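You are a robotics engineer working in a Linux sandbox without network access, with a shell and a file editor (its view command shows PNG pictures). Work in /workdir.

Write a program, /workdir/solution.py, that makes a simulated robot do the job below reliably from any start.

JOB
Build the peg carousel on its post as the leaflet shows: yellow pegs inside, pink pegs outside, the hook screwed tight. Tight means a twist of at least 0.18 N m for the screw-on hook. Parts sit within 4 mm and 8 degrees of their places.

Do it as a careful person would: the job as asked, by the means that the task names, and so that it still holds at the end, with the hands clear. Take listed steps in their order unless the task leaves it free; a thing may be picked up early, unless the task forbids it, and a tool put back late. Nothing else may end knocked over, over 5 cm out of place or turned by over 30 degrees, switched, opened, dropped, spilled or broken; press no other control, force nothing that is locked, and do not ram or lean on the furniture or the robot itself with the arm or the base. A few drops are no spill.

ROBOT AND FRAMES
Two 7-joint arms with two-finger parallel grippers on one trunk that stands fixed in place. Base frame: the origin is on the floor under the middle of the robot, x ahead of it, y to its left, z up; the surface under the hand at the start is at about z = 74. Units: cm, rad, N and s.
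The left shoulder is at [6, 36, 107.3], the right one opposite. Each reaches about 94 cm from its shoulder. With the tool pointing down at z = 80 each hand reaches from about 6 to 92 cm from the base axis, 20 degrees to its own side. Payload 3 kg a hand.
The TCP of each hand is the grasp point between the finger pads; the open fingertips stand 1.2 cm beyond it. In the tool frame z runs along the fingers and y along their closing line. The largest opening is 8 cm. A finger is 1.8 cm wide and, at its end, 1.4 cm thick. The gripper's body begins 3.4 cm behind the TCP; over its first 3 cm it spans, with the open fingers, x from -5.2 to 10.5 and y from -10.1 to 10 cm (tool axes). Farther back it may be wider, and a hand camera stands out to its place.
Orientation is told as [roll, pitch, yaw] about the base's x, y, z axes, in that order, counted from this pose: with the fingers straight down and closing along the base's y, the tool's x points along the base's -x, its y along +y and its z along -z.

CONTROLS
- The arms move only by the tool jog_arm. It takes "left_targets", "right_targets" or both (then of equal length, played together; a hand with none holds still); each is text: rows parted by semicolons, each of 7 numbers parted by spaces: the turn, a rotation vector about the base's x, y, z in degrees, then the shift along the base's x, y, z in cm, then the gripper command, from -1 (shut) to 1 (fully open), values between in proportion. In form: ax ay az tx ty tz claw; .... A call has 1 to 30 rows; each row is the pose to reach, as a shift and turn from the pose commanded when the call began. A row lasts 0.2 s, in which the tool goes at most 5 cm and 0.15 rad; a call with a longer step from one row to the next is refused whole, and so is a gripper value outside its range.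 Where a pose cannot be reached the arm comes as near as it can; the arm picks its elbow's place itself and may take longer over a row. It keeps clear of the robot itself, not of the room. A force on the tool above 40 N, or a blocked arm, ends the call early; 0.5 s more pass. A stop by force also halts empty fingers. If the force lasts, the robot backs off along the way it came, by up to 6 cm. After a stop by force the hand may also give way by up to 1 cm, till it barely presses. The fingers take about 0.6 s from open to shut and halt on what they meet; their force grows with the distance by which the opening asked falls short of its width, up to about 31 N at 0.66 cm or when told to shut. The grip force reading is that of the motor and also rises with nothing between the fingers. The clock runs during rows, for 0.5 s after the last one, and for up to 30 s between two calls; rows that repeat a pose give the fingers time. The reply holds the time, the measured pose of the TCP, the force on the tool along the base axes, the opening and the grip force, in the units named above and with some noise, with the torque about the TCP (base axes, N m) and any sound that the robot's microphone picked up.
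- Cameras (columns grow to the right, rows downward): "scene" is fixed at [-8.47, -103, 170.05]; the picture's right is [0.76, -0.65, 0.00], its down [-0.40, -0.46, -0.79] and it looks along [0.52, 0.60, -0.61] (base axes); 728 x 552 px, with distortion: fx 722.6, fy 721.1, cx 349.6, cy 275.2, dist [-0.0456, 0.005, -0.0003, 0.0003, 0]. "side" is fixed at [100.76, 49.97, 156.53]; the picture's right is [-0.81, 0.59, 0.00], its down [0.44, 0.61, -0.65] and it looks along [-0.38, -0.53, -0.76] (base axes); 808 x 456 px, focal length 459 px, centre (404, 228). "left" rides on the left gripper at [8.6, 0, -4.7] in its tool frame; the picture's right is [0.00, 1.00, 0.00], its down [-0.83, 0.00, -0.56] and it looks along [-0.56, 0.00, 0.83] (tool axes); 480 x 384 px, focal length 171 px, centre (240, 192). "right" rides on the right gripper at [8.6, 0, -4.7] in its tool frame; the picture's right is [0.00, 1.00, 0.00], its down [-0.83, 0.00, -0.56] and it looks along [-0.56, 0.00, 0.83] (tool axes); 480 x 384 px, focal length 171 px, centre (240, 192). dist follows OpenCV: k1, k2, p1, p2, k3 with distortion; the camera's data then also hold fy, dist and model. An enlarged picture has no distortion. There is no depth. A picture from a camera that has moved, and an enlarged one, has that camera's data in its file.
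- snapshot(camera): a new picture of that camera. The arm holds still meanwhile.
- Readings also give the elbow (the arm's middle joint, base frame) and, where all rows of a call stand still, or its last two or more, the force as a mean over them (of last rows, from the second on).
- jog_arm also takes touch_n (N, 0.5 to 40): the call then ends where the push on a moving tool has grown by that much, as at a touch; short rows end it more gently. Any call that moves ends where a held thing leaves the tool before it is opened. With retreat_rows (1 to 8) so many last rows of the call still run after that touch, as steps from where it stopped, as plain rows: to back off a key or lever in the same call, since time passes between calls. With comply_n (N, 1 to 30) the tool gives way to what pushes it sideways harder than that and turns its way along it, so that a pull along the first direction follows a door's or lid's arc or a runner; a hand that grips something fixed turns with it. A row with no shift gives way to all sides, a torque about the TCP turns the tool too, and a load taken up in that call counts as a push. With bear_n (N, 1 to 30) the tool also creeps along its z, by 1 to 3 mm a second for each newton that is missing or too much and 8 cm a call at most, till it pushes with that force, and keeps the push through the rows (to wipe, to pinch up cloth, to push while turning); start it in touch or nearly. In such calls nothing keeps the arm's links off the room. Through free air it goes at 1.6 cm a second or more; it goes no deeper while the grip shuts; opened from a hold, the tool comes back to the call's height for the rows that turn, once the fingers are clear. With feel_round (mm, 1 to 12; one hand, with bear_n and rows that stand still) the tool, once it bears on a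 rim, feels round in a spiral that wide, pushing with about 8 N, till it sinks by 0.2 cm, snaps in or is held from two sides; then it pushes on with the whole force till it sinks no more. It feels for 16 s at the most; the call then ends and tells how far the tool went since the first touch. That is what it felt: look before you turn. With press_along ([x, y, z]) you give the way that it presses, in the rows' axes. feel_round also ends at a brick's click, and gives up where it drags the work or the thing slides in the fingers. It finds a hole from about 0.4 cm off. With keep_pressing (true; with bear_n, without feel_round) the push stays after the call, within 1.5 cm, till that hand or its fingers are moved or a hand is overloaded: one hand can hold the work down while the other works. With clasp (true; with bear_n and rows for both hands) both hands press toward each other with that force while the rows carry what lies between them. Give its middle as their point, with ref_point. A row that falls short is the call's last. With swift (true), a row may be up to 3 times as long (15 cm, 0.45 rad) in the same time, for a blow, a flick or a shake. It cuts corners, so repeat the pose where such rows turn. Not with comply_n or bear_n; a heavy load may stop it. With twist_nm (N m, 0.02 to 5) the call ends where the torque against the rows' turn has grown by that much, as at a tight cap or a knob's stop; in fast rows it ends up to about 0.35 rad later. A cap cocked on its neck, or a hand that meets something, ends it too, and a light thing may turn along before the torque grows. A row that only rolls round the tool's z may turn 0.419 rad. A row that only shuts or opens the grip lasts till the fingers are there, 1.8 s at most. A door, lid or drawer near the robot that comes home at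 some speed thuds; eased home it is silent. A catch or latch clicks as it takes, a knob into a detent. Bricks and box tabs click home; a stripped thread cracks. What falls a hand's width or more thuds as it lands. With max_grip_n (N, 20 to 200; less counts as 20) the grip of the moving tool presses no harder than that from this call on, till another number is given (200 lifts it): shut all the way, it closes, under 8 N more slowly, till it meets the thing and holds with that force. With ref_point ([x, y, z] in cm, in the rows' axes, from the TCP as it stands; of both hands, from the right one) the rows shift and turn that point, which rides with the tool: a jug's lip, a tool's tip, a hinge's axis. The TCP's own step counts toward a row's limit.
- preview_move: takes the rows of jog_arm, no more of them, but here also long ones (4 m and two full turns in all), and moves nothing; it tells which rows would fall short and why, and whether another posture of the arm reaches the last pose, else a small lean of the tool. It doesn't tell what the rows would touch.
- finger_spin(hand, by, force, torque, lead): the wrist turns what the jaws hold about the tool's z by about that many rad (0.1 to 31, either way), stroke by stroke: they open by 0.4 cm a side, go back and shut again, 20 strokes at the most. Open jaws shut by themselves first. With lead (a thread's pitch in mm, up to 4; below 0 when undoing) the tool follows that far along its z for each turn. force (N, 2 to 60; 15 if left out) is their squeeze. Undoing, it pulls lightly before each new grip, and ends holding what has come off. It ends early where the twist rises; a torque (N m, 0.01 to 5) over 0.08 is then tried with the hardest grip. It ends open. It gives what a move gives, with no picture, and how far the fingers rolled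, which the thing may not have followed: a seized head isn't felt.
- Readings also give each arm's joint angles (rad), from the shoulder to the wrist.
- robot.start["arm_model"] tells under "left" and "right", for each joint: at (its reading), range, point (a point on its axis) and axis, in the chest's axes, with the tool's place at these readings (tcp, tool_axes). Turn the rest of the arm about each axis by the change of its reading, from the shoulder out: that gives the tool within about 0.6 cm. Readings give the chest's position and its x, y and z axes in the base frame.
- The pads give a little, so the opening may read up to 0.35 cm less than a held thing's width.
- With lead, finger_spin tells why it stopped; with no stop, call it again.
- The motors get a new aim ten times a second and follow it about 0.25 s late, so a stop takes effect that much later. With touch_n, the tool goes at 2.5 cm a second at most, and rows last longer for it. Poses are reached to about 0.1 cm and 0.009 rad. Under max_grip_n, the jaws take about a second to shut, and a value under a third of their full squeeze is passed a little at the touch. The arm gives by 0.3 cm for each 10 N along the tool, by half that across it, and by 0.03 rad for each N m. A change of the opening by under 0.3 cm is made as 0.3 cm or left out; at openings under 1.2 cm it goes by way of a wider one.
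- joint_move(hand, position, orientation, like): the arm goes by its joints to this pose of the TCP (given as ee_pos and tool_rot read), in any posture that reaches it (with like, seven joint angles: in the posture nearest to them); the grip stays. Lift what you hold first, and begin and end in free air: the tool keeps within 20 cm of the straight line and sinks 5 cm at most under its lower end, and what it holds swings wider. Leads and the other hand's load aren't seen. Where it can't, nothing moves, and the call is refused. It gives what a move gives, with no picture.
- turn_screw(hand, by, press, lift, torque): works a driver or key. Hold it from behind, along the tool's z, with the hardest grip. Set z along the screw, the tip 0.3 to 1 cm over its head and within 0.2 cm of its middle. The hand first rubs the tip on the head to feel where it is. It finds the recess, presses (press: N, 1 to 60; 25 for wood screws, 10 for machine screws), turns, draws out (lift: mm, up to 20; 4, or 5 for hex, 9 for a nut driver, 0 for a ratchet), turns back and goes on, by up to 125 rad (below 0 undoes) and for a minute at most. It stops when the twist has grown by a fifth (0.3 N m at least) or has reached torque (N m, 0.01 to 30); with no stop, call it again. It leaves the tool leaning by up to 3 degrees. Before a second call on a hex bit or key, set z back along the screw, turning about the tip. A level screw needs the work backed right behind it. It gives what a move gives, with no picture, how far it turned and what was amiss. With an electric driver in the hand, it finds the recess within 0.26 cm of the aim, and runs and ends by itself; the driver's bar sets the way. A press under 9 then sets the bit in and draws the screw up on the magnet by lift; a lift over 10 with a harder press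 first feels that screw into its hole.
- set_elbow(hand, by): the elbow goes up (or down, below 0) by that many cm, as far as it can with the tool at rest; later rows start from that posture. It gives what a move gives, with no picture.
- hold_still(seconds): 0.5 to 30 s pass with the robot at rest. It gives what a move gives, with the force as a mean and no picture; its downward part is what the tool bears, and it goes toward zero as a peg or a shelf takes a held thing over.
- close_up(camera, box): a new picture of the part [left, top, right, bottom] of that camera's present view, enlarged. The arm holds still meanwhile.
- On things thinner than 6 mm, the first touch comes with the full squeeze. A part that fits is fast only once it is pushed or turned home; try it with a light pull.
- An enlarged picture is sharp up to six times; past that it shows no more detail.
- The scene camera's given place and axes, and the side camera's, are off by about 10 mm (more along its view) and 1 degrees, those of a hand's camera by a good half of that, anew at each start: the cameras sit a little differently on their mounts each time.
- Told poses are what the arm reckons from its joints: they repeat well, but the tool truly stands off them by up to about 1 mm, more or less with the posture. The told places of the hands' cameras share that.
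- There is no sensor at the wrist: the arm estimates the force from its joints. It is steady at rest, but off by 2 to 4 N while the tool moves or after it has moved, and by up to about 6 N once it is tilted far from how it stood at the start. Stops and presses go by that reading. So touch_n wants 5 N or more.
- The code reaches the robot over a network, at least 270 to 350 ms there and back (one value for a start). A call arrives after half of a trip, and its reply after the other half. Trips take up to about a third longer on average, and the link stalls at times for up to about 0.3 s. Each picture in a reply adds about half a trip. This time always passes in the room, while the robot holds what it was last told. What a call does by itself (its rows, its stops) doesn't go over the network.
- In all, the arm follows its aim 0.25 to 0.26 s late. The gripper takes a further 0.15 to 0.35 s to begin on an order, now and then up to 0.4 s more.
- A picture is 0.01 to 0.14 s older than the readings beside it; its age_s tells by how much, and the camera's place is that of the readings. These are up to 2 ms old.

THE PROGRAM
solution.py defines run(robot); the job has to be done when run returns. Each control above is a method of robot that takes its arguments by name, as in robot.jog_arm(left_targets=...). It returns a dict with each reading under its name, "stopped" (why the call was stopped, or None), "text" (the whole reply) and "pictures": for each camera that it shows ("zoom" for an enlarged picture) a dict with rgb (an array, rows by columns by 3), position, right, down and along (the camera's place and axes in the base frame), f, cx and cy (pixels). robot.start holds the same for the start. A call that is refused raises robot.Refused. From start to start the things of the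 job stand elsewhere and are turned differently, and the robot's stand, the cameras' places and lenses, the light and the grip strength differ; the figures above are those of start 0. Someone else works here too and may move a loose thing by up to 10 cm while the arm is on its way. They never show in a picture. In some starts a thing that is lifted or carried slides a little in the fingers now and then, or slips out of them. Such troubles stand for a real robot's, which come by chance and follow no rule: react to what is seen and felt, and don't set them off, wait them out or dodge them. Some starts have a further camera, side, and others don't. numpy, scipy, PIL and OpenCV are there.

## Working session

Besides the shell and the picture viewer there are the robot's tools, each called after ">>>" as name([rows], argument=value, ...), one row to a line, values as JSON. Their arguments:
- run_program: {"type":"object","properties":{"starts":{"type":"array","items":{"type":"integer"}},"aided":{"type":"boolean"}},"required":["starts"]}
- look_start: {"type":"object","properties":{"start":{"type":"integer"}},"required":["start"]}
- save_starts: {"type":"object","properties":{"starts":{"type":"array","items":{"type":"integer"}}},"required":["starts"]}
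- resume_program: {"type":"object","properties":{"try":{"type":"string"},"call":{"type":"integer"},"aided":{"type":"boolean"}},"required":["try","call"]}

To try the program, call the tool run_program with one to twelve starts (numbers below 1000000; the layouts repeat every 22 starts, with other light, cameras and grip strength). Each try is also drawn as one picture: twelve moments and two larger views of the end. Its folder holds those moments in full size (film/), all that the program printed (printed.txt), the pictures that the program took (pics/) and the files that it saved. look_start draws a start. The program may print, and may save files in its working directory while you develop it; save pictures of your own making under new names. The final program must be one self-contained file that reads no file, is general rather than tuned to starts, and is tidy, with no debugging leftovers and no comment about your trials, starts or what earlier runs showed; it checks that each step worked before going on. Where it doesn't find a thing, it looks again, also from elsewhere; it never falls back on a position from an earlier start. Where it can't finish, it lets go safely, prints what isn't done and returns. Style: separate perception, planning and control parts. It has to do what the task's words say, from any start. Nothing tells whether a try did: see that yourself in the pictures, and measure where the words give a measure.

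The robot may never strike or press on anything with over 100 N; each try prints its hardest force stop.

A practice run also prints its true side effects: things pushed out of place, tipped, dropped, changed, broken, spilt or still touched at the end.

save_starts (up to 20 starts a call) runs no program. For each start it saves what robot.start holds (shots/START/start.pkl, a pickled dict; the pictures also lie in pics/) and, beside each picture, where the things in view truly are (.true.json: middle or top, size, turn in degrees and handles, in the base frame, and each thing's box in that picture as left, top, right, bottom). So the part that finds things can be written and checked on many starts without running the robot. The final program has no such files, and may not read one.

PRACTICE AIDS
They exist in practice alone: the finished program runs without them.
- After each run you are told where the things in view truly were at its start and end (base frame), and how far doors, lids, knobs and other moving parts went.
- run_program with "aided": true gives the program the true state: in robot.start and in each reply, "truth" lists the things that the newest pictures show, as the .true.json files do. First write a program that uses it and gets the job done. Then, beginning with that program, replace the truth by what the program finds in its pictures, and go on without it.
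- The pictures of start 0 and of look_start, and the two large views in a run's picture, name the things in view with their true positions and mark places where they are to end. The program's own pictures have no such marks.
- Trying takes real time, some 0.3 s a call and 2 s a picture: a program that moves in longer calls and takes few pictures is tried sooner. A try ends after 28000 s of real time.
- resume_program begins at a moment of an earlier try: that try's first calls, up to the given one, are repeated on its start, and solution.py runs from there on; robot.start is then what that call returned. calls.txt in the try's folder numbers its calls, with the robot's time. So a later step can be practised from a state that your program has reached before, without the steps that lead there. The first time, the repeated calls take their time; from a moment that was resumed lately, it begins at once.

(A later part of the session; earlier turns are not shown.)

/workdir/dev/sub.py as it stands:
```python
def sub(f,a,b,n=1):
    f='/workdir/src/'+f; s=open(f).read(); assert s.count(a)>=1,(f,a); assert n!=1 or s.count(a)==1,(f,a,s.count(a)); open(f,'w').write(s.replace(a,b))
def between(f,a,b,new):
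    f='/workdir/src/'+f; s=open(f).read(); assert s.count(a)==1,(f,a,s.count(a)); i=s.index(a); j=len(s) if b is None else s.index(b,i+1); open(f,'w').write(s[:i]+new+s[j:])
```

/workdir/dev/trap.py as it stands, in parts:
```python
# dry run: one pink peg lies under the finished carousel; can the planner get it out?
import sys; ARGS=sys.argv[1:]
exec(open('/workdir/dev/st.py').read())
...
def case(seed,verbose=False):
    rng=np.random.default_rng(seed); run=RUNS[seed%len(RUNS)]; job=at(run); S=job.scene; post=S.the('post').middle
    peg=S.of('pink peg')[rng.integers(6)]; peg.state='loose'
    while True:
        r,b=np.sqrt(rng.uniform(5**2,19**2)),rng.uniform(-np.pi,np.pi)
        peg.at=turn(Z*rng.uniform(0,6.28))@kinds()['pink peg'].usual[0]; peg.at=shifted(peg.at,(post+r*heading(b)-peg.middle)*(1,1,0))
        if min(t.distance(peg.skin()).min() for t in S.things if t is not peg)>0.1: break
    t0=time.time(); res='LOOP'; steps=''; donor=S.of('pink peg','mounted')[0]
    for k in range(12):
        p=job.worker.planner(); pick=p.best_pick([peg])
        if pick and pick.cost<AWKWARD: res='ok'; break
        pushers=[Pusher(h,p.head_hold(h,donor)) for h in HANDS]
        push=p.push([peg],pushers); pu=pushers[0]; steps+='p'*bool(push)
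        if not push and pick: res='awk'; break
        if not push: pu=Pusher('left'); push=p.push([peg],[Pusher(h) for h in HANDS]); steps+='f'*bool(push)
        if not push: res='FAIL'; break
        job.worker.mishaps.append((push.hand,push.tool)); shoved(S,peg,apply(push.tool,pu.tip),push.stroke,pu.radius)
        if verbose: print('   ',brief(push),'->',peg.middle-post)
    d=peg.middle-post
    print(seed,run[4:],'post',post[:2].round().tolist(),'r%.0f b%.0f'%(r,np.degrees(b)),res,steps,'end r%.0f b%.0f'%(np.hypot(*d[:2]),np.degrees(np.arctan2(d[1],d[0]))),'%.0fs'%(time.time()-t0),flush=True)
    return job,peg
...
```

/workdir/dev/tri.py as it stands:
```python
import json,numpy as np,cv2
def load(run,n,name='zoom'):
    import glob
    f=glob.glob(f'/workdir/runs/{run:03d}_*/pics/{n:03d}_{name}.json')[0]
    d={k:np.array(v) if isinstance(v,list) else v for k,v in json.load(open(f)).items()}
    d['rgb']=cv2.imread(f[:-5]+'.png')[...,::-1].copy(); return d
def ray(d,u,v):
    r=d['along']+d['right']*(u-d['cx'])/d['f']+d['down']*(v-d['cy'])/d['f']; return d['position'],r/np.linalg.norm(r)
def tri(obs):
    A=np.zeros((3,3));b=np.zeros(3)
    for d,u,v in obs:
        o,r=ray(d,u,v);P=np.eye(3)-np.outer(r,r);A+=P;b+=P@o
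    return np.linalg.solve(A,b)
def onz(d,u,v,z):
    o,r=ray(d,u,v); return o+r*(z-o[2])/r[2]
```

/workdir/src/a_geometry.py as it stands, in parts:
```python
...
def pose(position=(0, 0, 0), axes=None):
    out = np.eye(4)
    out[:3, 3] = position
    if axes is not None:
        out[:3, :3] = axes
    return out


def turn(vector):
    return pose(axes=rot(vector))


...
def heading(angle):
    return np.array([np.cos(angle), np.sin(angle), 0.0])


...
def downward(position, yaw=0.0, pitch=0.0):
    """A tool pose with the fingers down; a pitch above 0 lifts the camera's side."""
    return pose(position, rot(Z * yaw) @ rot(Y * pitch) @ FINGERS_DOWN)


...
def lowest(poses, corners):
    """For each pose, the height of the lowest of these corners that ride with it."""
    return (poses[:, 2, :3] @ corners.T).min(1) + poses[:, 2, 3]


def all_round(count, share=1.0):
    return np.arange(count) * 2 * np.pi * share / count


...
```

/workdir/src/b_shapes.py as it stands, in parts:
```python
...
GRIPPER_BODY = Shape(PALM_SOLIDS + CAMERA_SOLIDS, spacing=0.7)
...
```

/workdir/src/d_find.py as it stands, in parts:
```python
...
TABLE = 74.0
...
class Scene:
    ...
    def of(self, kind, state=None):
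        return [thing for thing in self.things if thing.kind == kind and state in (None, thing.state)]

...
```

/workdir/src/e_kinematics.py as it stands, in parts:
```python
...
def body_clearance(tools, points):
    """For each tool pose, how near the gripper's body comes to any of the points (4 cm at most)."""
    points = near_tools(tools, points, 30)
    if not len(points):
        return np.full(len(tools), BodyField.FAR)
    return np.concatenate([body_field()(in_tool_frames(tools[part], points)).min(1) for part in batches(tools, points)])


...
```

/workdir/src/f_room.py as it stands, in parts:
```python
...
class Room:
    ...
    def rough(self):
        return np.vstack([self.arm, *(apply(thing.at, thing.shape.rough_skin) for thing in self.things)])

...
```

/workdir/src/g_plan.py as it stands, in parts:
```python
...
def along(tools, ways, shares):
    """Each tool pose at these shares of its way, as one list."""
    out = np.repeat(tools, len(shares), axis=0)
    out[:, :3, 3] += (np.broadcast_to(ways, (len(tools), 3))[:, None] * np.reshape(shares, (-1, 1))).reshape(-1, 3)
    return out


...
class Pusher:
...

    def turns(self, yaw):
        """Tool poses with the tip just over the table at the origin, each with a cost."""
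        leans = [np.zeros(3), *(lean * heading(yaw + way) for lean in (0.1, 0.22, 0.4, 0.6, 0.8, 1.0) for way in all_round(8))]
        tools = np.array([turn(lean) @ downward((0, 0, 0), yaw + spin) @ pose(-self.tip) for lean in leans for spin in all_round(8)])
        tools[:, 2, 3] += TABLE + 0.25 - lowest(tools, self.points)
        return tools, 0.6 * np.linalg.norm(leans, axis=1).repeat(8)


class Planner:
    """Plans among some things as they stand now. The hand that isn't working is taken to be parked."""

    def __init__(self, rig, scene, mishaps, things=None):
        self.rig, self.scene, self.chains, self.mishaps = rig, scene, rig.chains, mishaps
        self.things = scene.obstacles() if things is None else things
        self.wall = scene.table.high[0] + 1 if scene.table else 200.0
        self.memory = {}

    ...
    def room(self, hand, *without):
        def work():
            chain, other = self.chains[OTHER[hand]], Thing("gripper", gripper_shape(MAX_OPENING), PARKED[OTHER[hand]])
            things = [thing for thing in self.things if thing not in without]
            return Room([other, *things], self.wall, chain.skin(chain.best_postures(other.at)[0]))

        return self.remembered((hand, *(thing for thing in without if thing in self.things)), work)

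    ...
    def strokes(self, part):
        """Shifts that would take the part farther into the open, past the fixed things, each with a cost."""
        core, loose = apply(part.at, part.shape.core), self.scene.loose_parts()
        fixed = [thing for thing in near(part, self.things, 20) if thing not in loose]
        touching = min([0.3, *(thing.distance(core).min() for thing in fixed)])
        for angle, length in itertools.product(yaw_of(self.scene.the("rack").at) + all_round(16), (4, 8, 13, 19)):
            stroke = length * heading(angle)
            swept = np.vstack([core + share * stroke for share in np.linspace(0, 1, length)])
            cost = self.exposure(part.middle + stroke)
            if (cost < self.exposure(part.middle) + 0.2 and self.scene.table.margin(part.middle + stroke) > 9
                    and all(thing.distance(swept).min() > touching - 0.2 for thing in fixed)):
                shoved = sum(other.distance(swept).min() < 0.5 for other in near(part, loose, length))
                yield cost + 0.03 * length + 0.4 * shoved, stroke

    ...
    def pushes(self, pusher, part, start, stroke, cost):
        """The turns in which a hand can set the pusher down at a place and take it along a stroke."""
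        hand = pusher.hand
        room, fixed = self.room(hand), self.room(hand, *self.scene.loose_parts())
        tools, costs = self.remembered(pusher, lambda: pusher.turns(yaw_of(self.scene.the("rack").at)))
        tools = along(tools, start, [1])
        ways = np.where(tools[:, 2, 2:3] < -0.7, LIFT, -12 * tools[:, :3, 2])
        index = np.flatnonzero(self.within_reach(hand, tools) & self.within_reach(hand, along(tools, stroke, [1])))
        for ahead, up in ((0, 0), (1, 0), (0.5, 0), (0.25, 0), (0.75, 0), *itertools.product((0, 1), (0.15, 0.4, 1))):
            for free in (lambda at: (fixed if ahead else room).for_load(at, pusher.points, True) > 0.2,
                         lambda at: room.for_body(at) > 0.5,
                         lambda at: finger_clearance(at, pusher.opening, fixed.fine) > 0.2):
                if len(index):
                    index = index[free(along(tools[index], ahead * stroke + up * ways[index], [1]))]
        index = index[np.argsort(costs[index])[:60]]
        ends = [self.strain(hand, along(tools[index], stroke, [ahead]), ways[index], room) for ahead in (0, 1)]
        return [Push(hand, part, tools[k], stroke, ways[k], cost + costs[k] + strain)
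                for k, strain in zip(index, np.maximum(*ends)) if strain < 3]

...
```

```bash
cd /workdir && cat dev/x.py | head -80; cat dev/build.sh; cat dev/sub.py; cat dev/trace.py
```

```text
exec(open('/workdir/dev/head.py').read())
def start0(robot):
    if not robot.start.get('pictures') or 'left' not in robot.start['pictures']: robot.start['pictures']=pickle.load(open('/workdir/shots/0/start.pkl','rb'))['pictures']
    rig=Rig(robot)
    for h in HANDS:
        if rig.reading[h+'_finger_force']>10: rig.claws[h]=-1
    rig.cameras['left']=Camera(pose((-0.466,0.091,-0.272),rot(np.radians([0.081,-0.16,0.334]))),np.array([56.,56,53]))
    rig.cameras['right']=Camera(pose((0.43,-0.48,-0.87),rot(np.radians([0.28,0.53,0.29]))),np.array([58.,56,52]))
    return rig
def down(p,yaw=0,pitch=0): return pose(p,rot(Z*yaw)@rot(Y*pitch)@FINGERS_DOWN)
def go(rig,h,T):
    q,c=rig.chains[h].best_postures(T,rig.joints(h)); ok=False
    try: ok=rig.swing(h,T,q[0])
    except Trouble:
        q0=rig.joints(h); print('refused dq',q[0]-q0); m=(q0+q[0])/2; rig.swing(h,rig.chains[h].forward(m)[2][0],m); ok=rig.swing(h,T,q[0])
    if not ok: print('swing failed',h,c,rig.reading['text'][:300])
def st(rig,h,tag=''):
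    r=rig.reading; print(tag,h,rig.tool(h)[:3,3],'F',rig.force(h),'T',np.array(r[h+'_ft_torque']),'op',r[h+'_opening'],r[h+'_finger_force'],r['stopped'])
from tri import load
from mont import mont
def draw(view,things,others=(),reach=0.15):
    im=view.rgb[...,::-1].copy()
    for t in things:
        e=measure_edges(t,view,reach,[o for o in (*things,*others) if o is not t])
        if e is None: continue
        for p,w,o in zip(view.project(e.points)[0],e.weight,e.offset):
            cv2.circle(im,(int((p[0]-.5)*16),int((p[1]-.5)*16)),16,(0,255,0) if w>.2 and abs(o)<.05 else (0,0,255),-1,cv2.LINE_AA,4)
    return im
CL=lambda:Camera(pose((-0.466,0.091,-0.272),rot(np.radians([0.081,-0.16,0.334]))),np.array([56.,56,53]))
CR=lambda:Camera(pose((0.43,-0.48,-0.87),rot(np.radians([0.28,0.53,0.29]))),np.array([58.,56,52]))
def inhand(rig,h,K,g,tag=''):
    t=rig.tool(h); v=rig.view(h,apply(t@g,K.shape.middle),6.5); res=[]
    for a in np.arange(-.3,.31,.06):
      for dz in(-.4,0,.4):
        k=Thing(K.kind,K.shape,t@pose((0,0,dz))@turn(Y*a)@g,None); fit([k],[v],looseness(.5,.5,.1,.1),reaches=(.25,.15,.1)); res.append((edge_agreement(k,[v]),k))
    e,k=max(res,key=lambda r:r[0]); d=inverse(t)@k.at; print(tag,'%.2f'%e,d[:3,3],d[:3,2],apply(d,(0,0,7.1)),rig.opening(h)); return d
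def outline(view,things,scale=1.5,others=(),label=False):
    im=cv2.resize(view.rgb[...,::-1].copy(),None,fx=scale,fy=scale,interpolation=cv2.INTER_CUBIC)
    for t in things:
        i,p,_,_=edges_in_view(t,view,[o for o in (*things,*others) if o is not t])
        for u in view.project(p)[0]*scale: im[int(u[1]),int(u[0])]=(0,255,0)
    return im
class Fake:
    def __init__(s,n): s.start=pickle.load(open(f'/workdir/shots/{n}/start.pkl','rb'))
def survey_views(n):
    rig=Rig(Fake(n)); out=[]
    for a,h,p,b in pickle.load(open('/workdir/data/survey_%d.pkl'%n,'rb')):
        v=View(p,rig.cameras[h],[Thing('gripper',gripper_shape(8,False),b[0]),Thing('gripper',gripper_shape(8),b[1])]); v.tag=a; v.hand=h; out.append(v)
        if a=='station': rig.cameras[h].grey=table_grey(v)
    return rig,out
def truth(n):
    import json,glob
    th={}
    for f in glob.glob(f'/workdir/shots/{n}/pics/*.true.json'):
        for t in json.load(open(f))['things']: th[(t['name'],*t['centre'])]=t
    return list(th.values())
def perceive(n,verbose=True):
    rig,vs=survey_views(n); wide=vs[:4]; t0=time.time()
    S=Scene(); S.table=Table(wide); S.discover(wide,S.FIXTURES,1)
    S.calibrate(vs,list(rig.cameras.values())); S.discover(vs)
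    if verbose: report(n,rig,S,time.time()-t0)
    return rig,vs,S
def report(n,rig,S,dt=0):
    errs=[]
    for t in truth(n):
        c=[x for x in S.things if x.kind.split()[-1]==t['name'].split()[-1]]
        errs.append(min([np.linalg.norm(x.middle-t['centre']) for x in c],default=99))
    ag=[(edge_agreement(t,t.views,near(t,S.things,12)),t.kind) for t in S.things if t.kind!='leaflet']
    print(n,'miss',[(k.name,k.count-len(S.of(k.name))) for k in S.missing()],'err med %.2f max %.2f'%(np.median(errs),max(errs)),'worst agree %.2f %s'%min(ag),'post',*[(t.at[:2,3].round(1).tolist(),round(float(np.degrees(yaw_of(t.at))),1)) for t in S.of('post')],'%.0fs'%dt)
def cached(n):
    rig,vs=survey_views(n); cams,ths=pickle.load(open('/tmp/p%d.pkl'%n,'rb'))
    for h in HANDS: rig.cameras[h].correction=cams[h].correction
    S=Scene(); S.table=Table(vs[:4]); S.things=[Thing(k,kinds()[k].shape,at,kinds()[k].colour) for k,at in ths]
    return rig,vs,S
def refresh(n):
    rig,vs,S=perceive(n); f='/workdir/data/state_%d.pkl'%n; d=pickle.load(open(f,'rb'))
    d['things']=[(t.kind,t.at,t.state) for t in S.things]; d['cams']={h:(c.correction,c.grey) for h,c in rig.cameras.items()}; d['table']=(S.table.low,S.table.high)
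    pickle.dump(d,open(f,'wb')); return rig,vs,S
def cached(n):
    rig,vs=survey_views(n); d=pickle.load(open('/workdir/data/state_%d.pkl'%n,'rb'))
#!/bin/bash
# build.sh          -> self-contained solution.py
# build.sh dev [RUN CALL] -> frozen copy of the sources plus the tracing wrapper
cd /workdir
if [ "$1" = dev ]; then
  { cat src/*.py; echo; echo "import time,pickle,sys,os,glob as _g"; echo "class Fake:
    def __init__(s,n): s.start=pickle.load(open(f'/workdir/shots/{n}/start.pkl','rb'))"; cat dev/trace.py
    echo "def run(robot):"; echo "    STOP[0]=lambda job:sum('!!' in l for l in LOG)>=${MAXT:-8} ${EXTRA}"
    if [ -n "$2" ]; then echo "    dev_run(robot,('$2',$3))"; else echo "    dev_run(robot)"; fi; } > solution.py
else
  cat src/*.py > solution.py
fi
python -m py_compile solution.py && wc -l solution.py
def sub(f,a,b,n=1):
    f='/workdir/src/'+f; s=open(f).read(); assert s.count(a)>=1,(f,a); assert n!=1 or s.count(a)==1,(f,a,s.count(a)); open(f,'w').write(s.replace(a,b))
def between(f,a,b,new):
    f='/workdir/src/'+f; s=open(f).read(); assert s.count(a)==1,(f,a,s.count(a)); i=s.index(a); j=len(s) if b is None else s.index(b,i+1); open(f,'w').write(s[:i]+new+s[j:])
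# dev wrapper: logs the skills' calls, and dumps the state before each move
import functools,traceback,copy
np.set_printoptions(precision=2,suppress=True,linewidth=200); LOG=[]; T0=time.time()
def log(*a):
    line=' '.join(str(x) for x in a); LOG.append(line); open('log.txt','a').write(line+'\n')
CALLS=[0]
class Counted:
    def __init__(s,r): s._r=r; s.start=r.start; s.Refused=r.Refused
    def __getattr__(s,n):
        f=getattr(s._r,n)
        def g(**k):
            CALLS[0]+=1; r=f(**k)
            if r.get('stopped'): log('      #%d stop'%CALLS[0],n,r['stopped'][:130],*[(np.round(r[h+'_ee_pos'],1).tolist(),np.round(r[h+'_wrist_force']).tolist()) for h in HANDS if h+'_targets' in k])
            if n=='set_elbow': log('      elbow',k['hand'],round(k['by'],1),np.round(r[k['hand']+'_elbow']).tolist(),np.round(r[k['hand']+'_joint angles'],1).tolist())
            if n=='preview_move' and 'short' in r['text']: log('      preview',r['text'][:260])
            for key in r:
                if 'sound' in key or 'hear' in key: log('      sound',r[key])
            return r
        return g
def brief(x):
    if isinstance(x,Pick): return '%s %s site%s %s tilt%.0f open%.1f cost%.2f'%(x.hold.hand,x.hold.part.kind,x.hold.site.point,x.tool[:3,3],np.degrees(angle_between(x.tool[:3,2],-Z)),x.opening,x.cost)
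    if isinstance(x,Push): return '%s %s %s from %s by %s tilt%.0f cost%.2f'%(x.hand,x.part.kind,x.part.middle,x.tool[:3,3],x.stroke,np.degrees(angle_between(x.tool[:3,2],-Z)),x.cost)
    if isinstance(x,Seat): return 'on %s %s tilt%.0f cost%.2f'%(x.carrier.kind,x.tool[:3,3],np.degrees(angle_between(x.tool[:3,2],-Z)),x.cost)
    if isinstance(x,Thing): return '%s %s'%(x.kind,x.middle)
    if isinstance(x,Hold): return 'to %s %s'%(x.hand,x.grip[:3,3])
    if isinstance(x,np.ndarray) and x.shape==(4,4): return str(x[:3,3])
    return str(x)[:40]
def traced(cls,name):
    f=getattr(cls,name)
    def g(self,*a,**k):
        log('#%d t%.0f r%.0f'%(CALLS[0],self.rig.reading['t'],time.time()-T0),name,*[brief(x) for x in a])
        try: return f(self,*a,**k)
        except Trouble as e: log('   !!',e); raise
    setattr(cls,name,g)
for _n in ('survey','search','pick','push','put_down','hand_over','mount','screw_hook','inspect','turn_carousel','straighten','press_home','look_again'): traced(Worker,_n)
_locate=locate; DETAIL=[False]
def locate(thing,views,*a,**k):
    b=thing.at; r=_locate(thing,views,*a,**k)
    if sys._getframe(1).f_code.co_name in('refit','see_in_hand') and sys._getframe(2).f_code.co_name!='fitted': log('      #%d %s %s agree %.2f moved %s tilt %.1f turn %.1f'%(CALLS[0],sys._getframe(1).f_code.co_name,thing.kind,r,thing.at[:3,3]-b[:3,3],np.degrees(angle_between(thing.at[:3,2],b[:3,2])),np.degrees(gap(thing.at,b)[1])))
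    return r
_idf=Scene.identify
def _idf2(self,p,v):
    b=p.at; r=_idf(self,p,v); log('      #%d identify %s %s agree %.2f at %s axis %s moved %s'%(CALLS[0],p.kind,r,edge_agreement(p,[v],near(p,self.present(),20)),p.middle,p.at[:3,2],p.at[:3,3]-b[:3,3])); return r
Scene.identify=_idf2
_tw=Worker.twist_held
def _twist(self,h):
    o=self.rig.opening(h); r=_tw(self,h); log('      twist %.2f yaw %.0f z %.2f open %.2f'%(r,np.degrees(self.rig.reading[h+'_tool_rot'][2]),self.rig.tool(h)[2,3],o)); return r
Worker.twist_held=_twist
_shut=Rig.shut
def _shut2(self,h):
    r=_shut(self,h)
    if sys._getframe(1).f_code.co_name!='grip_ring': log('      shut %.2f force %.1f'%(r,self.reading[h+'_finger_force']),self.force(h))
    return r
Rig.shut=_shut2
def freeze(job):
    w=job.worker; S=w.scene
    return dict(call=CALLS[0],things=[(t.kind,t.at.copy(),t.state) for t in S.things],table=S.table and (S.table.low,S.table.high),cams={h:(c.correction,c.grey) for h,c in w.rig.cameras.items()},claws=dict(w.rig.claws),
      hold=w.hold and (w.hold.hand,S.things.index(w.hold.part),SITES[w.hold.part.shape].index(w.hold.site),w.hold.grip.copy(),w.hold.unsure),flags={k:getattr(job,k) for k in('surveyed','tight','trued','checked','purpose')},last=w.last_seen,
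      reading={k:v for k,v in w.rig.reading.items() if k!='pictures'})
def thaw(job,d):
    w=job.worker; S=w.scene
    S.things=[Thing(k,kinds()[k].shape,at.copy(),kinds()[k].colour,state=st) for k,at,st in d['things']]
    S.table=Table.__new__(Table); S.table.low,S.table.high=d['table']
    for h,(c,g) in d['cams'].items(): w.rig.cameras[h].correction,w.rig.cameras[h].grey=c,g
    w.rig.claws=dict(d['claws']); w.last_seen=d['last']; job.__dict__.update(d['flags'])
    if d['hold']: h,i,s,g,u=d['hold']; p=S.things[i]; w.hold=Hold(h,p,SITES[p.shape][s],g,u)
STATES=[]
_nm=Job.next_move
class Halt(BaseException): pass
STOP=[lambda job:False]
def _next(self):
    STATES.append(freeze(self)); pickle.dump(STATES,open('states.pkl','wb'))
    if STOP[0](self): raise Halt
    try: return _nm(self)
    except (Trouble,Halt): raise
    except Exception: log('   !! BUG',traceback.format_exc()[-700:]); raise
Job.next_move=_next
def states(run): return pickle.load(open(_g.glob('/workdir/runs/%s*/states.pkl'%run)[0],'rb'))
def dev_run(robot,resume=None):
    if resume: robot.start['pictures']=Fake(0).start['pictures']
    job=Job(Counted(robot))
    if resume: d=[s for s in states(resume[0]) if s['call']==resume[1]][-1]; thaw(job,d); CALLS[0]=d['call']
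    try: job.do(); job.wind_up()
    except Halt: pass
    except Exception: print(traceback.format_exc()[-900:])
    STATES.append(freeze(job)); pickle.dump(STATES,open('states.pkl','wb'))
    print('undone',job.undone()[:2],'real %.0f s'%(time.time()-T0))
    return job
_ins=Worker.inspect
def _ins2(self):
    _ins(self); log('      aside',[round(float(self.scene.aside(a)),2) for a in self.scene.of('arm','mounted')])
Worker.inspect=_ins2
```

```bash
cd /workdir && cat src/e_kinematics.py && grep -n "def shifted\|def spun\|def twisted\|def gap\|def heading\|def all_round\|def lowest\|def downward\|def near" -A4 src/a_geometry.py src/c_fit.py src/d_find.py | grep -v '^--' | cut -d- -f3- | head -70
```

```text
# ======================================================================================================================
# Planning, part 1: the arms' postures, and the room that the robot needs
# ======================================================================================================================

def rotation_errors(targets, actual):
    return Rotation.from_matrix(targets @ actual.transpose(0, 2, 1)).as_rotvec()


class Chain:
    """One arm's kinematics, for many postures at a time. The left arm is the mirror image of the right one."""
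    EASY = np.array([0.0, 0.2, 0.0, 1.9, 0.0, 1.2, -0.78])
    STIFFNESS = np.array([0.05, 0.02, 0.3, 0.0, 0.12, 0.03, 0.02])
    STRAIGHT_ELBOW = 0.6
    FOREARM = np.array([(0, 0, 6.2), (0, 7.5, 6.2), (8, 8, 5.5), (15, 5.5, 6), (20, 1, 6.8), (26, 0, 7), (32, 0, 7.5)])
    BALL_SKIN = lathe([(np.sin(a), np.cos(a)) for a in np.linspace(-1.4, 1.4, 8)], 12).rings.reshape(-1, 3)

    def __init__(self, model, chest):
        self.zero = np.array(model["at"])
        self.low, self.high = np.array(model["range"]).T
        self.low[3] = max(self.low[3], self.STRAIGHT_ELBOW)
        self.points = apply(chest, model["point"])
        self.axes = unit(model["axis"]) @ chest[:3, :3].T
        self.tool = chest @ pose(model["tcp"], Rotation.from_matrix(np.transpose(model["tool_axes"])).as_matrix())
        self.handedness = np.sign(self.axes[0, 2])
        self.cross = np.array([np.cross(np.eye(3), axis) for axis in self.axes])

    def forward(self, q):
        """Joint axes, points on them, and tool poses."""
        change = np.atleast_2d(q) - self.zero
        axes, points = np.empty((2, len(change), 7, 3))
        link = np.tile(np.eye(4), (len(change), 1, 1))
        step = link.copy()
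        for i, cross in enumerate(self.cross):
            axes[:, i] = link[:, :3, :3] @ self.axes[i]
            points[:, i] = link[:, :3, :3] @ self.points[i] + link[:, :3, 3]
            angle = change[:, i, None, None]
            step[:, :3, :3] = np.eye(3) + np.sin(angle) * cross + (1 - np.cos(angle)) * (cross @ cross)
            step[:, :3, 3] = self.points[i] - step[:, :3, :3] @ self.points[i]
            link = link @ step
        return axes, points, link @ self.tool

    def strain(self, q):
        """A cost for awkward postures and for nearness to the joints' limits, with its gradient."""
        low, high = np.maximum(self.low + 0.4 - q, 0), np.maximum(q - self.high + 0.4, 0)
        cost = (self.STIFFNESS * (q - self.EASY) ** 2 + 12 * (low ** 2 + high ** 2)).sum(-1)
        return cost, 2 * self.STIFFNESS * (q - self.EASY) + 24 * (high - low)

    def solve(self, targets, seeds, rounds=12, relax=0.0):
        """Postures near the seeds that reach the targets, and whether each does."""
        q = np.array(seeds, float).reshape(-1, 7)
        targets = np.broadcast_to(targets, (len(q), 4, 4))
        for left in range(rounds, -1, -1):
            axes, points, tools = self.forward(q)
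            error = np.hstack([(targets[:, :3, 3] - tools[:, :3, 3]) / 30, rotation_errors(targets[:, :3, :3], tools[:, :3, :3])])
            if not left:
                break
            slope = np.concatenate([np.cross(axes, tools[:, None, :3, 3] - points) / 30, axes], axis=2)
            wish = (-relax * (left > 4) * self.strain(q)[1]).clip(-0.15, 0.15)
            rest = error - np.einsum("nij,ni->nj", slope, wish)
            square = slope.transpose(0, 2, 1) @ slope + 1e-3 * np.eye(6)
            step = wish + (slope @ np.linalg.solve(square, rest[..., None]))[..., 0]
            q = (q + step / np.maximum(np.abs(step).max(1, keepdims=True) / 0.4, 1)).clip(self.low + 0.05, self.high - 0.05)
        return q, np.abs(error).max(1) < 0.005

    def best_postures(self, targets, near=None, nearness=0.15):
        """For each target the easiest posture and its cost, which is infinite where there is none."""
        targets = np.reshape(targets, (-1, 4, 4))
        seeds = [self.EASY + (swing, 0, -swing, 0, 0, 0, roll) for swing in (0, -0.9, 0.9) for roll in (-2, 0, 2)]
        seeds = np.array(seeds + ([] if near is None else [near]))
        q, reached = self.solve(np.repeat(targets, len(seeds), axis=0), np.tile(seeds, (len(targets), 1)), 32, 0.5)
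        cost = self.strain(q)[0] + (0 if near is None else nearness * np.abs(q - near).max(1))
        cost = np.where(reached, cost, np.inf).reshape(len(targets), -1)
        best = cost.argmin(1)
        rows = np.arange(len(targets))
        return q.reshape(len(targets), -1, 7)[rows, best], cost[rows, best]

    def follow(self, q, targets):
        """The postures that the arm takes by itself along a series of near poses; None where it can't follow."""
        out = []
        for target in targets:
            found, reached = self.solve(target, q, 6)
            if not reached[0] or np.abs(found[0] - q).max() > 1.2:
                return None
            q = found[0]
            out.append(q)
        return np.array(out)

    def roll_left(self, q):
        """How far the last joint can still turn clockwise, as seen from above."""
        return q[6] - self.low[6] if self.forward(q)[0][0, 6, 2] > 0 else self.high[6] - q[6]

    def balls(self, q):
        """Middles and radii of balls that enclose the upper arm, the forearm and the wrist."""
        axes, points, tools = self.forward(q)
        shoulder, upper, elbow, wrist, flange = (points[:, i] for i in (1, 2, 3, 5, 6))
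        middles = [shoulder + share * (upper - shoulder) for share in (0.4, 0.7, 1.0)] + [elbow]
        backward, inward = -self.handedness * axes[:, 4], self.handedness * axes[:, 5]
        middles += [wrist + back * backward + aside * inward for back, aside, _ in self.FOREARM]
        middles += [flange - 10.7 * tools[:, :3, 2]]
        return np.stack(middles, axis=1), np.array([8, 8, 9, 10, *self.FOREARM[:, 2], 6.5])

    def skin(self, q):
        """Points round the arm and the column that it stands on, with a margin."""
        middles, radii = self.balls(q)
        middles = np.vstack([middles[0], self.points[1] - Z * np.arange(0, 31, 10)[:, None]])
        return (middles[:, None] + np.r_[radii + 2, [12.5] * 4][:, None, None] * self.BALL_SKIN).reshape(-1, 3)


class BodyField:
    """Distances from the gripper's body, looked up in a grid."""
    LOW, HIGH, CELL, FAR = np.array([-10, -15, -29]), np.array([16, 15, 1.5]), 0.25, 4.0

    def __init__(self):
        xs, ys, zs = (np.arange(a, b + 0.01, self.CELL) for a, b in zip(self.LOW, self.HIGH))
        plane = np.stack(np.meshgrid(ys, zs, indexing="ij"), -1).reshape(-1, 2)
        slices = [GRIPPER_BODY.distance(np.column_stack([np.full(len(plane), x), plane])) for x in xs]
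        self.grid = np.minimum(np.reshape(slices, (len(xs), len(ys), len(zs))), self.FAR).astype(np.float32)
        self.top = np.array(self.grid.shape) - 1

    def __call__(self, points):
        cell = ((points - self.LOW.astype(np.float32)) / np.float32(self.CELL) + np.float32(0.5)).astype(np.int32)
        return self.grid[tuple(cell[..., i].clip(0, self.top[i]) for i in range(3))]


@lru_cache(None)
def body_field():
    return BodyField()


def in_tool_frames(tools, points):
    return (points.astype(np.float32) - tools[:, None, :3, 3].astype(np.float32)) @ tools[:, :3, :3].astype(np.float32)


def batches(tools, points):
    size = max(1, 400000 // max(len(points), 1))
    return [slice(start, start + size) for start in range(0, len(tools), size)]


def near_tools(tools, points, reach):
    places = tools[:, :3, 3]
    return points[((points > places.min(0) - reach) & (points < places.max(0) + reach)).all(1)]


def body_clearance(tools, points):
    """For each tool pose, how near the gripper's body comes to any of the points (4 cm at most)."""
    points = near_tools(tools, points, 30)
    if not len(points):
        return np.full(len(tools), BodyField.FAR)
    return np.concatenate([body_field()(in_tool_frames(tools[part], points)).min(1) for part in batches(tools, points)])


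def finger_clearance(tools, openings, points):
    """For each tool pose, how near the fingers come to any of the points (3 cm at most)."""
    points = near_tools(tools, points, 10)
    openings = np.broadcast_to(openings, len(tools))
    out = np.full(len(tools), 3.0)
    for part in batches(tools, points) if len(points) else ():
        local = in_tool_frames(tools[part], points)
        x, y, z = np.abs(local[..., 0]), np.abs(local[..., 1]) - openings[part, None].astype(np.float32) / 2, local[..., 2]
        thickness = np.minimum(1.42 + 0.34 * (FINGER_REACH - z), 2.56)
        outside = np.maximum(np.maximum(x - 0.95, np.maximum(-y, y - thickness)), np.maximum(z - FINGER_REACH, -3.4 - z))
        out[part] = np.minimum(outside.min(1), 3.0)
    return out


def fingertip_depth(tools, openings):
    """How far the fingers reach below the TCP."""
    up, half = tools[:, 2, :3], np.asarray(openings) / 2
    tip = np.abs(up[:, 0]) * 0.8 + np.abs(up[:, 1]) * (half + 1.42) - up[:, 2] * FINGER_REACH
    knuckle = np.abs(up[:, 0]) * 1.05 + np.abs(up[:, 1]) * (half + 2.56) + up[:, 2] * 2.15
    return np.maximum(tip, knuckle)
src/a_geometry.py:55:def shifted(t, by):
    return pose(t[:3, 3] + by, t[:3, :3])


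def frame(z, x_hint):
src/a_geometry.py:66:def spun(at, like):
    """The pose turned about its own z till it is as much like another as can be."""
    return pose(at[:3, 3], frame(at[:3, 2], like[:3, 0]))


src/a_geometry.py:71:def heading(angle):
    return np.array([np.cos(angle), np.sin(angle), 0.0])


def yaw_of(t):
src/a_geometry.py:79:def downward(position, yaw=0.0, pitch=0.0):
    """A tool pose with the fingers down; a pitch above 0 lifts the camera's side."""
    return pose(position, rot(Z * yaw) @ rot(Y * pitch) @ FINGERS_DOWN)


src/a_geometry.py:88:def gap(a, b):
    """Distance and angle between two poses."""
    return np.linalg.norm(a[:3, 3] - b[:3, 3]), np.linalg.norm(rotvec(a[:3, :3] @ b[:3, :3].T))


src/a_geometry.py:118:def lowest(poses, corners):
    """For each pose, the height of the lowest of these corners that ride with it."""
    return (poses[:, 2, :3] @ corners.T).min(1) + poses[:, 2, 3]


src/a_geometry.py:123:def all_round(count, share=1.0):
    return np.arange(count) * 2 * np.pi * share / count


def polygon(sides):
src/c_fit.py:233:def twisted(at, step, about):
    """The pose after a small shift and a small turn round a point."""
    return pose(about + step[:3]) @ turn(step[3:]) @ pose(-about) @ at


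src/d_find.py:180:def near(thing, things, within):
    """The other things that may come within that distance of a thing."""
    return [other for other in things if other is not thing
            and np.linalg.norm(other.middle - thing.middle) < within + other.shape.radius + thing.shape.radius]
```

```bash
cd /workdir && cp -r src backup/src_k && cat > /tmp/e.py <<'EOF'
exec(open('/workdir/dev/sub.py').read())
between('g_plan.py','    def turns(self, yaw):','class Planner:','''    def turns(self, yaw):
        """Tool poses with the tip just over the table at the origin, each with a cost."""
        leans = [(lean, way) for lean in (0.1, 0.22) for way in all_round(8)]
        leans += [(lean, way) for lean in (0.4, 0.55, 0.7, 0.85, 1.0, 1.1) for way in all_round(24)]
        leans, ways = np.transpose([(0, 0), *leans])
        tools = np.array([turn(lean * heading(yaw + way)) @ downward((0, 0, 0), yaw + way + spin) @ pose(-self.tip)
                          for lean, way in zip(leans, ways) for spin in all_round(12)])
        tools[:, 2, 3] += TABLE + 0.25 - lowest(tools, self.points)
        free = lowest(tools, GRIPPER_BODY.corners) > TABLE + 0.5
        return tools[free], 0.6 * leans.repeat(12)[free]


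''')
sub('g_plan.py','''        for ahead, up in ((0, 0), (1, 0), (0.5, 0),''','''        for ahead, thinning in ((0, 16), (1, 16), (0, 4), (1, 4)):
            if len(index):
                index = index[body_clearance(along(tools[index], stroke, [ahead]), room.rough[::thinning]) > 0.5]
        for ahead, up in ((0, 0), (1, 0), (0.5, 0),''')
sub('g_plan.py','all_round(16), (4, 8, 13, 19)):','all_round(16), (3, 5, 8, 13, 19)):')
EOF
python3 /tmp/e.py && export OMP_NUM_THREADS=1 && (timeout 550 python3 dev/trap.py v 3 4 5 9 10 11 > /tmp/a.txt 2>&1 & timeout 550 python3 dev/trap.py v 14 17 24 26 29 45 > /tmp/b.txt 2>&1; wait); cut -c1-200 /tmp/a.txt /tmp/b.txt
```

```text
3 start71 post [53.0, 0.0] r10 b108 FAIL  end r10 b108 5s
    left pink peg [28.37 15.89 74.84] from [23.13  6.32 77.67] by [ 5.53 13.31  0.  ] tilt63 cost3.63 -> [-14.75   5.91  -4.55]
    right pink peg [30.59 15.8  74.84] from [23.13 14.58 80.77] by [9.72 9.7  0.  ] tilt23 cost2.70 -> [-12.53   5.82  -4.55]
    left pink peg [29.51 18.62 74.84] from [24.19  8.86 78.4 ] by [3.35 8.06 0.  ] tilt57 cost3.47 -> [-13.61   8.64  -4.55]
    right pink peg [31.57 18.92 74.84] from [23.84 15.99 80.83] by [4.06 4.05 0.  ] tilt23 cost3.07 -> [-11.55   8.94  -4.55]
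    left pink peg [33.54 19.86 74.84] from [25.17 12.   78.26] by [2.29 5.51 0.  ] tilt57 cost3.39 -> [-9.58  9.88 -4.55]
    left pink peg [34.22 20.58 74.84] from [29.4  12.87 79.19] by [0.   3.97 0.  ] tilt49 cost3.68 -> [-8.9  10.6  -4.55]
    right pink peg [36.19 22.44 74.84] from [33.18 22.17 80.44] by [1.49 3.58 0.  ] tilt32 cost2.92 -> [-6.92 12.46 -4.55]
    right pink peg [40.37 25.11 74.84] from [33.52 23.14 80.77] by [4.17 4.16 0.  ] tilt23 cost2.64 -> [-2.75 15.12 -4.55]
    left pink peg [46.84 27.5  74.84] from [38.99 28.31 80.33] by [19.9  -0.02  0.  ] tilt32 cost2.37 -> [ 3.72 17.52 -38 start41 post [53.0, -10.0] r10 b79 FAIL  end r10 b79 44s
8 81.1 ] by [ 8.06 -3.35  0.  ] tilt13 cost1.75 -> [ 5.65 14.66 -4.55]
    left pink peg [51.79 26.72 74.84] from [46.44 26.99 80.33] by [13.73 -0.01  0.  ] tilt32 cost1.75 -> [ 8.67 16.73 -4.55]
    left pink peg [52.73 24.94 74.84] from [49.83 29.16 80.73] by [ 5.29 -2.2   0.  ] tilt23 cost1.61 -> [ 9.61 14.95 -4.55]
4 start86 post [43.0, 10.0] r14 b171 LOOP pppppppppppp end r18 b57 88s
    left pink peg [74.62 -3.91 74.84] from [76.05  4.63 80.39] by [-0.01 -3.73  0.  ] tilt32 cost2.64 -> [16.59  1.03 -4.55]
    right pink peg [73.9  -4.99 74.84] from [75.56 -1.56 80.73] by [-0.01 -4.22  0.  ] tilt23 cost3.02 -> [15.87 -0.05 -4.55]
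5 start38 post [58.0, -5.0] r17 b6 FAIL pp end r16 b-0 6s
    left pink peg [ 69.72 -18.37  74.84] from [ 65.81 -12.73  79.06] by [ 3.85 -1.59  0.  ] tilt49 cost3.17 -> [11.67  6.56 -4.54]
9 start47 post [58.0, -25.0] r11 b37 FAIL p end r13 b29 5s
10 start52 post [68.0, -15.0] r10 b118 FAIL  end r10 b118 3s
    left pink peg [65.21 10.28 74.84] from [62.39 10.68 79.06] by [5.52 2.27 0.  ] tilt49 cost2.55 -> [12.1  10.24 -4.56]
    left pink peg [66.89 15.27 74.84] from [65.15 11.43 80.2 ] by [14.3  14.22  0.  ] tilt32 cost2.08 -> [13.78 15.22 -4.56]
11 start71 post [53.0, 0.0] r14 b37 ok pp end r21 b48 4s
    left pink peg [62.9   6.59 74.84] from [58.68  2.21 79.84] by [6.33 6.35 0.  ] tilt40 cost2.44 -> [ 9.88 16.58 -4.55]
    left pink peg [67.14  7.33 74.84] from [60.71  8.12 81.16] by [ 8.51 -3.51  0.  ] tilt6 cost1.49 -> [14.12 17.32 -4.55]
14 start41 post [53.0, -10.0] r12 b73 ok pp end r22 b51 7s
17 start47 post [58.0, -25.0] r9 b21 FAIL  end r9 b21 4s
    left pink peg [74.61 -6.38 74.84] from [74.58 -6.87 79.06] by [1.55 3.75 0.  ] tilt49 cost3.82 -> [11.65  8.61 -4.54]
    left pink peg [74.93 -7.12 74.84] from [71.35 -0.64 79.76] by [ 3.54 -1.46  0.  ] tilt40 cost3.33 -> [11.98  7.87 -4.54]
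    left pink peg [76.45 -8.46 74.84] from [71.46 -2.52 79.06] by [5.73 0.   0.  ] tilt49 cost4.64 -> [13.5   6.53 -4.54]
    left pink peg [75.43 -6.21 74.84] from [76.45 -6.45 79.06] by [-0.    4.06  0.  ] tilt49 cost3.81 -> [12.48  8.78 -4.54]
    left pink peg [78.21 -9.18 74.84] from [72.92 -1.85 80.42] by [ 5.72 -2.36  0.  ] tilt32 cost3.79 -> [15.26  5.81 -4.54]
    left pink peg [76.15 -9.65 74.84] from [81.25 -2.8  79.06] by [-3.45 -1.43  0.  ] tilt49 cost3.88 -> [13.2   5.34 -4.54]
    left pink peg [ 79.07 -13.48  74.84] from [75.34 -2.93 79.06] by [ 2.27 -5.47  0.  ] tilt49 cost4.22 -> [16.12  1.51 -4.54]
24 start44 post [63.0, -15.0] r13 b27 FAIL ppppppp end r16 b5 31s
    left pink peg [ 60.93 -21.39  74.84] from [ 53.32 -13.11  77.67] by [  0.02 -19.96   0.  ] tilt63 cost2.24 -> [-7.14 -6.42 -4.56]
    right pink peg [ 66.33 -23.44  74.84] from [ 57.89 -25.27  77.67] by [ 14.15 -14.12   0.  ] tilt63 cost2.44 -> [-1.74 -8.47 -4.56]
    right pink peg [ 67.15 -23.54  74.84] from [ 60.9  -24.42  77.67] by [  7.87 -18.95   0.  ] tilt63 cost2.84 -> [-0.92 -8.57 -4.56]
    right pink peg [ 67.3  -23.55  74.84] from [ 61.75 -24.6   77.67] by [  8.59 -20.68   0.  ] tilt63 cost4.47 -> [-0.77 -8.58 -4.56]
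    right pink peg [ 67.3  -23.55  74.84] from [ 63.58 -26.72  77.67] by [  8.42 -20.27   0.  ] tilt63 cost3.39 -> [-0.77 -8.58 -4.56]
    right pink peg [ 67.3  -23.55  74.84] from [ 62.38 -25.88  78.26] by [  8.42 -20.27   0.  ] tilt57 cost3.82 -> [-0.77 -8.58 -4.56]
    right pink peg [ 67.3  -23.55  74.84] from [ 62.38 -25.88  78.26] by [  8.42 -20.27   0.  ] tilt57 cost5.17 -> [-0.77 -8.58 -4.56]
26 start52 post [68.0, -15.0] r10 b-156 FAIL ppppppp end r9 b-95 25s
    left pink peg [71.38 -4.15 74.84] from [73.15  6.04 79.06] by [-0.01 -3.73  0.  ] tilt49 cost3.18 -> [13.34  0.79 -4.55]
29 start38 post [58.0, -5.0] r14 b7 FAIL p end r13 b3 6s
    right pink peg [51.04  7.1  74.84] from [55.06 11.63 79.19] by [-9.03  0.02  0.  ] tilt49 cost2.59 -> [-7.   12.04 -4.55]
45 start38 post [58.0, -5.0] r14 b95 ok p end r14 b120 3s
```

```bash
cd /workdir && python3 - <<'EOF'
s=open('dev/trap.py').read()
s=s.replace("t0=time.time(); res='LOOP'; steps=''; donor=S.of('pink peg','mounted')[0]","t0=time.time(); res='LOOP'; steps=''; donor=S.of('pink peg','mounted')[0]\n    if os.environ.get('BARE'): S.things=[t for t in S.things if not(t.kind in os.environ['BARE'] and t.state=='mounted')]")
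s=s.replace("import sys; ARGS","import sys,os; ARGS")
open('dev/trap.py','w').write(s)
EOF
export OMP_NUM_THREADS=1 BARE="pink peg" && (timeout 550 python3 dev/trap.py v 3 5 9 10 38 26 > /tmp/a.txt 2>&1 & timeout 550 python3 dev/trap.py v 17 24 29 4 > /tmp/b.txt 2>&1; wait); grep -hv "^   " /tmp/a.txt /tmp/b.txt | cut -c1-200; export BARE="pink peg yellow peg"; (timeout 550 python3 dev/trap.py v 3 5 9 10 38 26 > /tmp/a.txt 2>&1 & timeout 550 python3 dev/trap.py v 17 24 29 > /tmp/b.txt 2>&1; wait); grep -hv "^   " /tmp/a.txt /tmp/b.txt | cut -c1-200
```

```text
3 start71 post [53.0, 0.0] r10 b108 ok ppppp end r26 b108 12s
5 start38 post [58.0, -5.0] r17 b6 ok pppp end r23 b26 8s
9 start47 post [58.0, -25.0] r11 b37 ok ppp end r19 b32 5s
10 start52 post [68.0, -15.0] r10 b118 ok p end r15 b125 2s
38 start41 post [53.0, -10.0] r10 b79 FAIL  end r10 b79 3s
26 start52 post [68.0, -15.0] r10 b-156 ok pp end r10 b-120 4s
17 start47 post [58.0, -25.0] r9 b21 FAIL  end r9 b21 3s
24 start44 post [63.0, -15.0] r13 b27 FAIL p end r13 b23 4s
29 start38 post [58.0, -5.0] r14 b7 ok pppppppppp end r21 b-35 17s
4 start86 post [43.0, 10.0] r14 b171 ok pppppp end r15 b-105 20s
3 start71 post [53.0, 0.0] r10 b108 ok pp end r20 b107 4s
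5 start38 post [58.0, -5.0] r17 b6 FAIL ppppp end r12 b-8 12s
9 start47 post [58.0, -25.0] r11 b37 FAIL p end r13 b29 6s
10 start52 post [68.0, -15.0] r10 b118 ok p end r15 b125 2s
38 start41 post [53.0, -10.0] r10 b79 ok ppppp end r26 b110 13s
26 start52 post [68.0, -15.0] r10 b-156 ok pp end r10 b-120 4s
17 start47 post [58.0, -25.0] r9 b21 FAIL  end r9 b21 2s
24 start44 post [63.0, -15.0] r13 b27 FAIL p end r13 b23 3s
29 start38 post [58.0, -5.0] r14 b7 LOOP pppppppppppp end r17 b-67 26s
```

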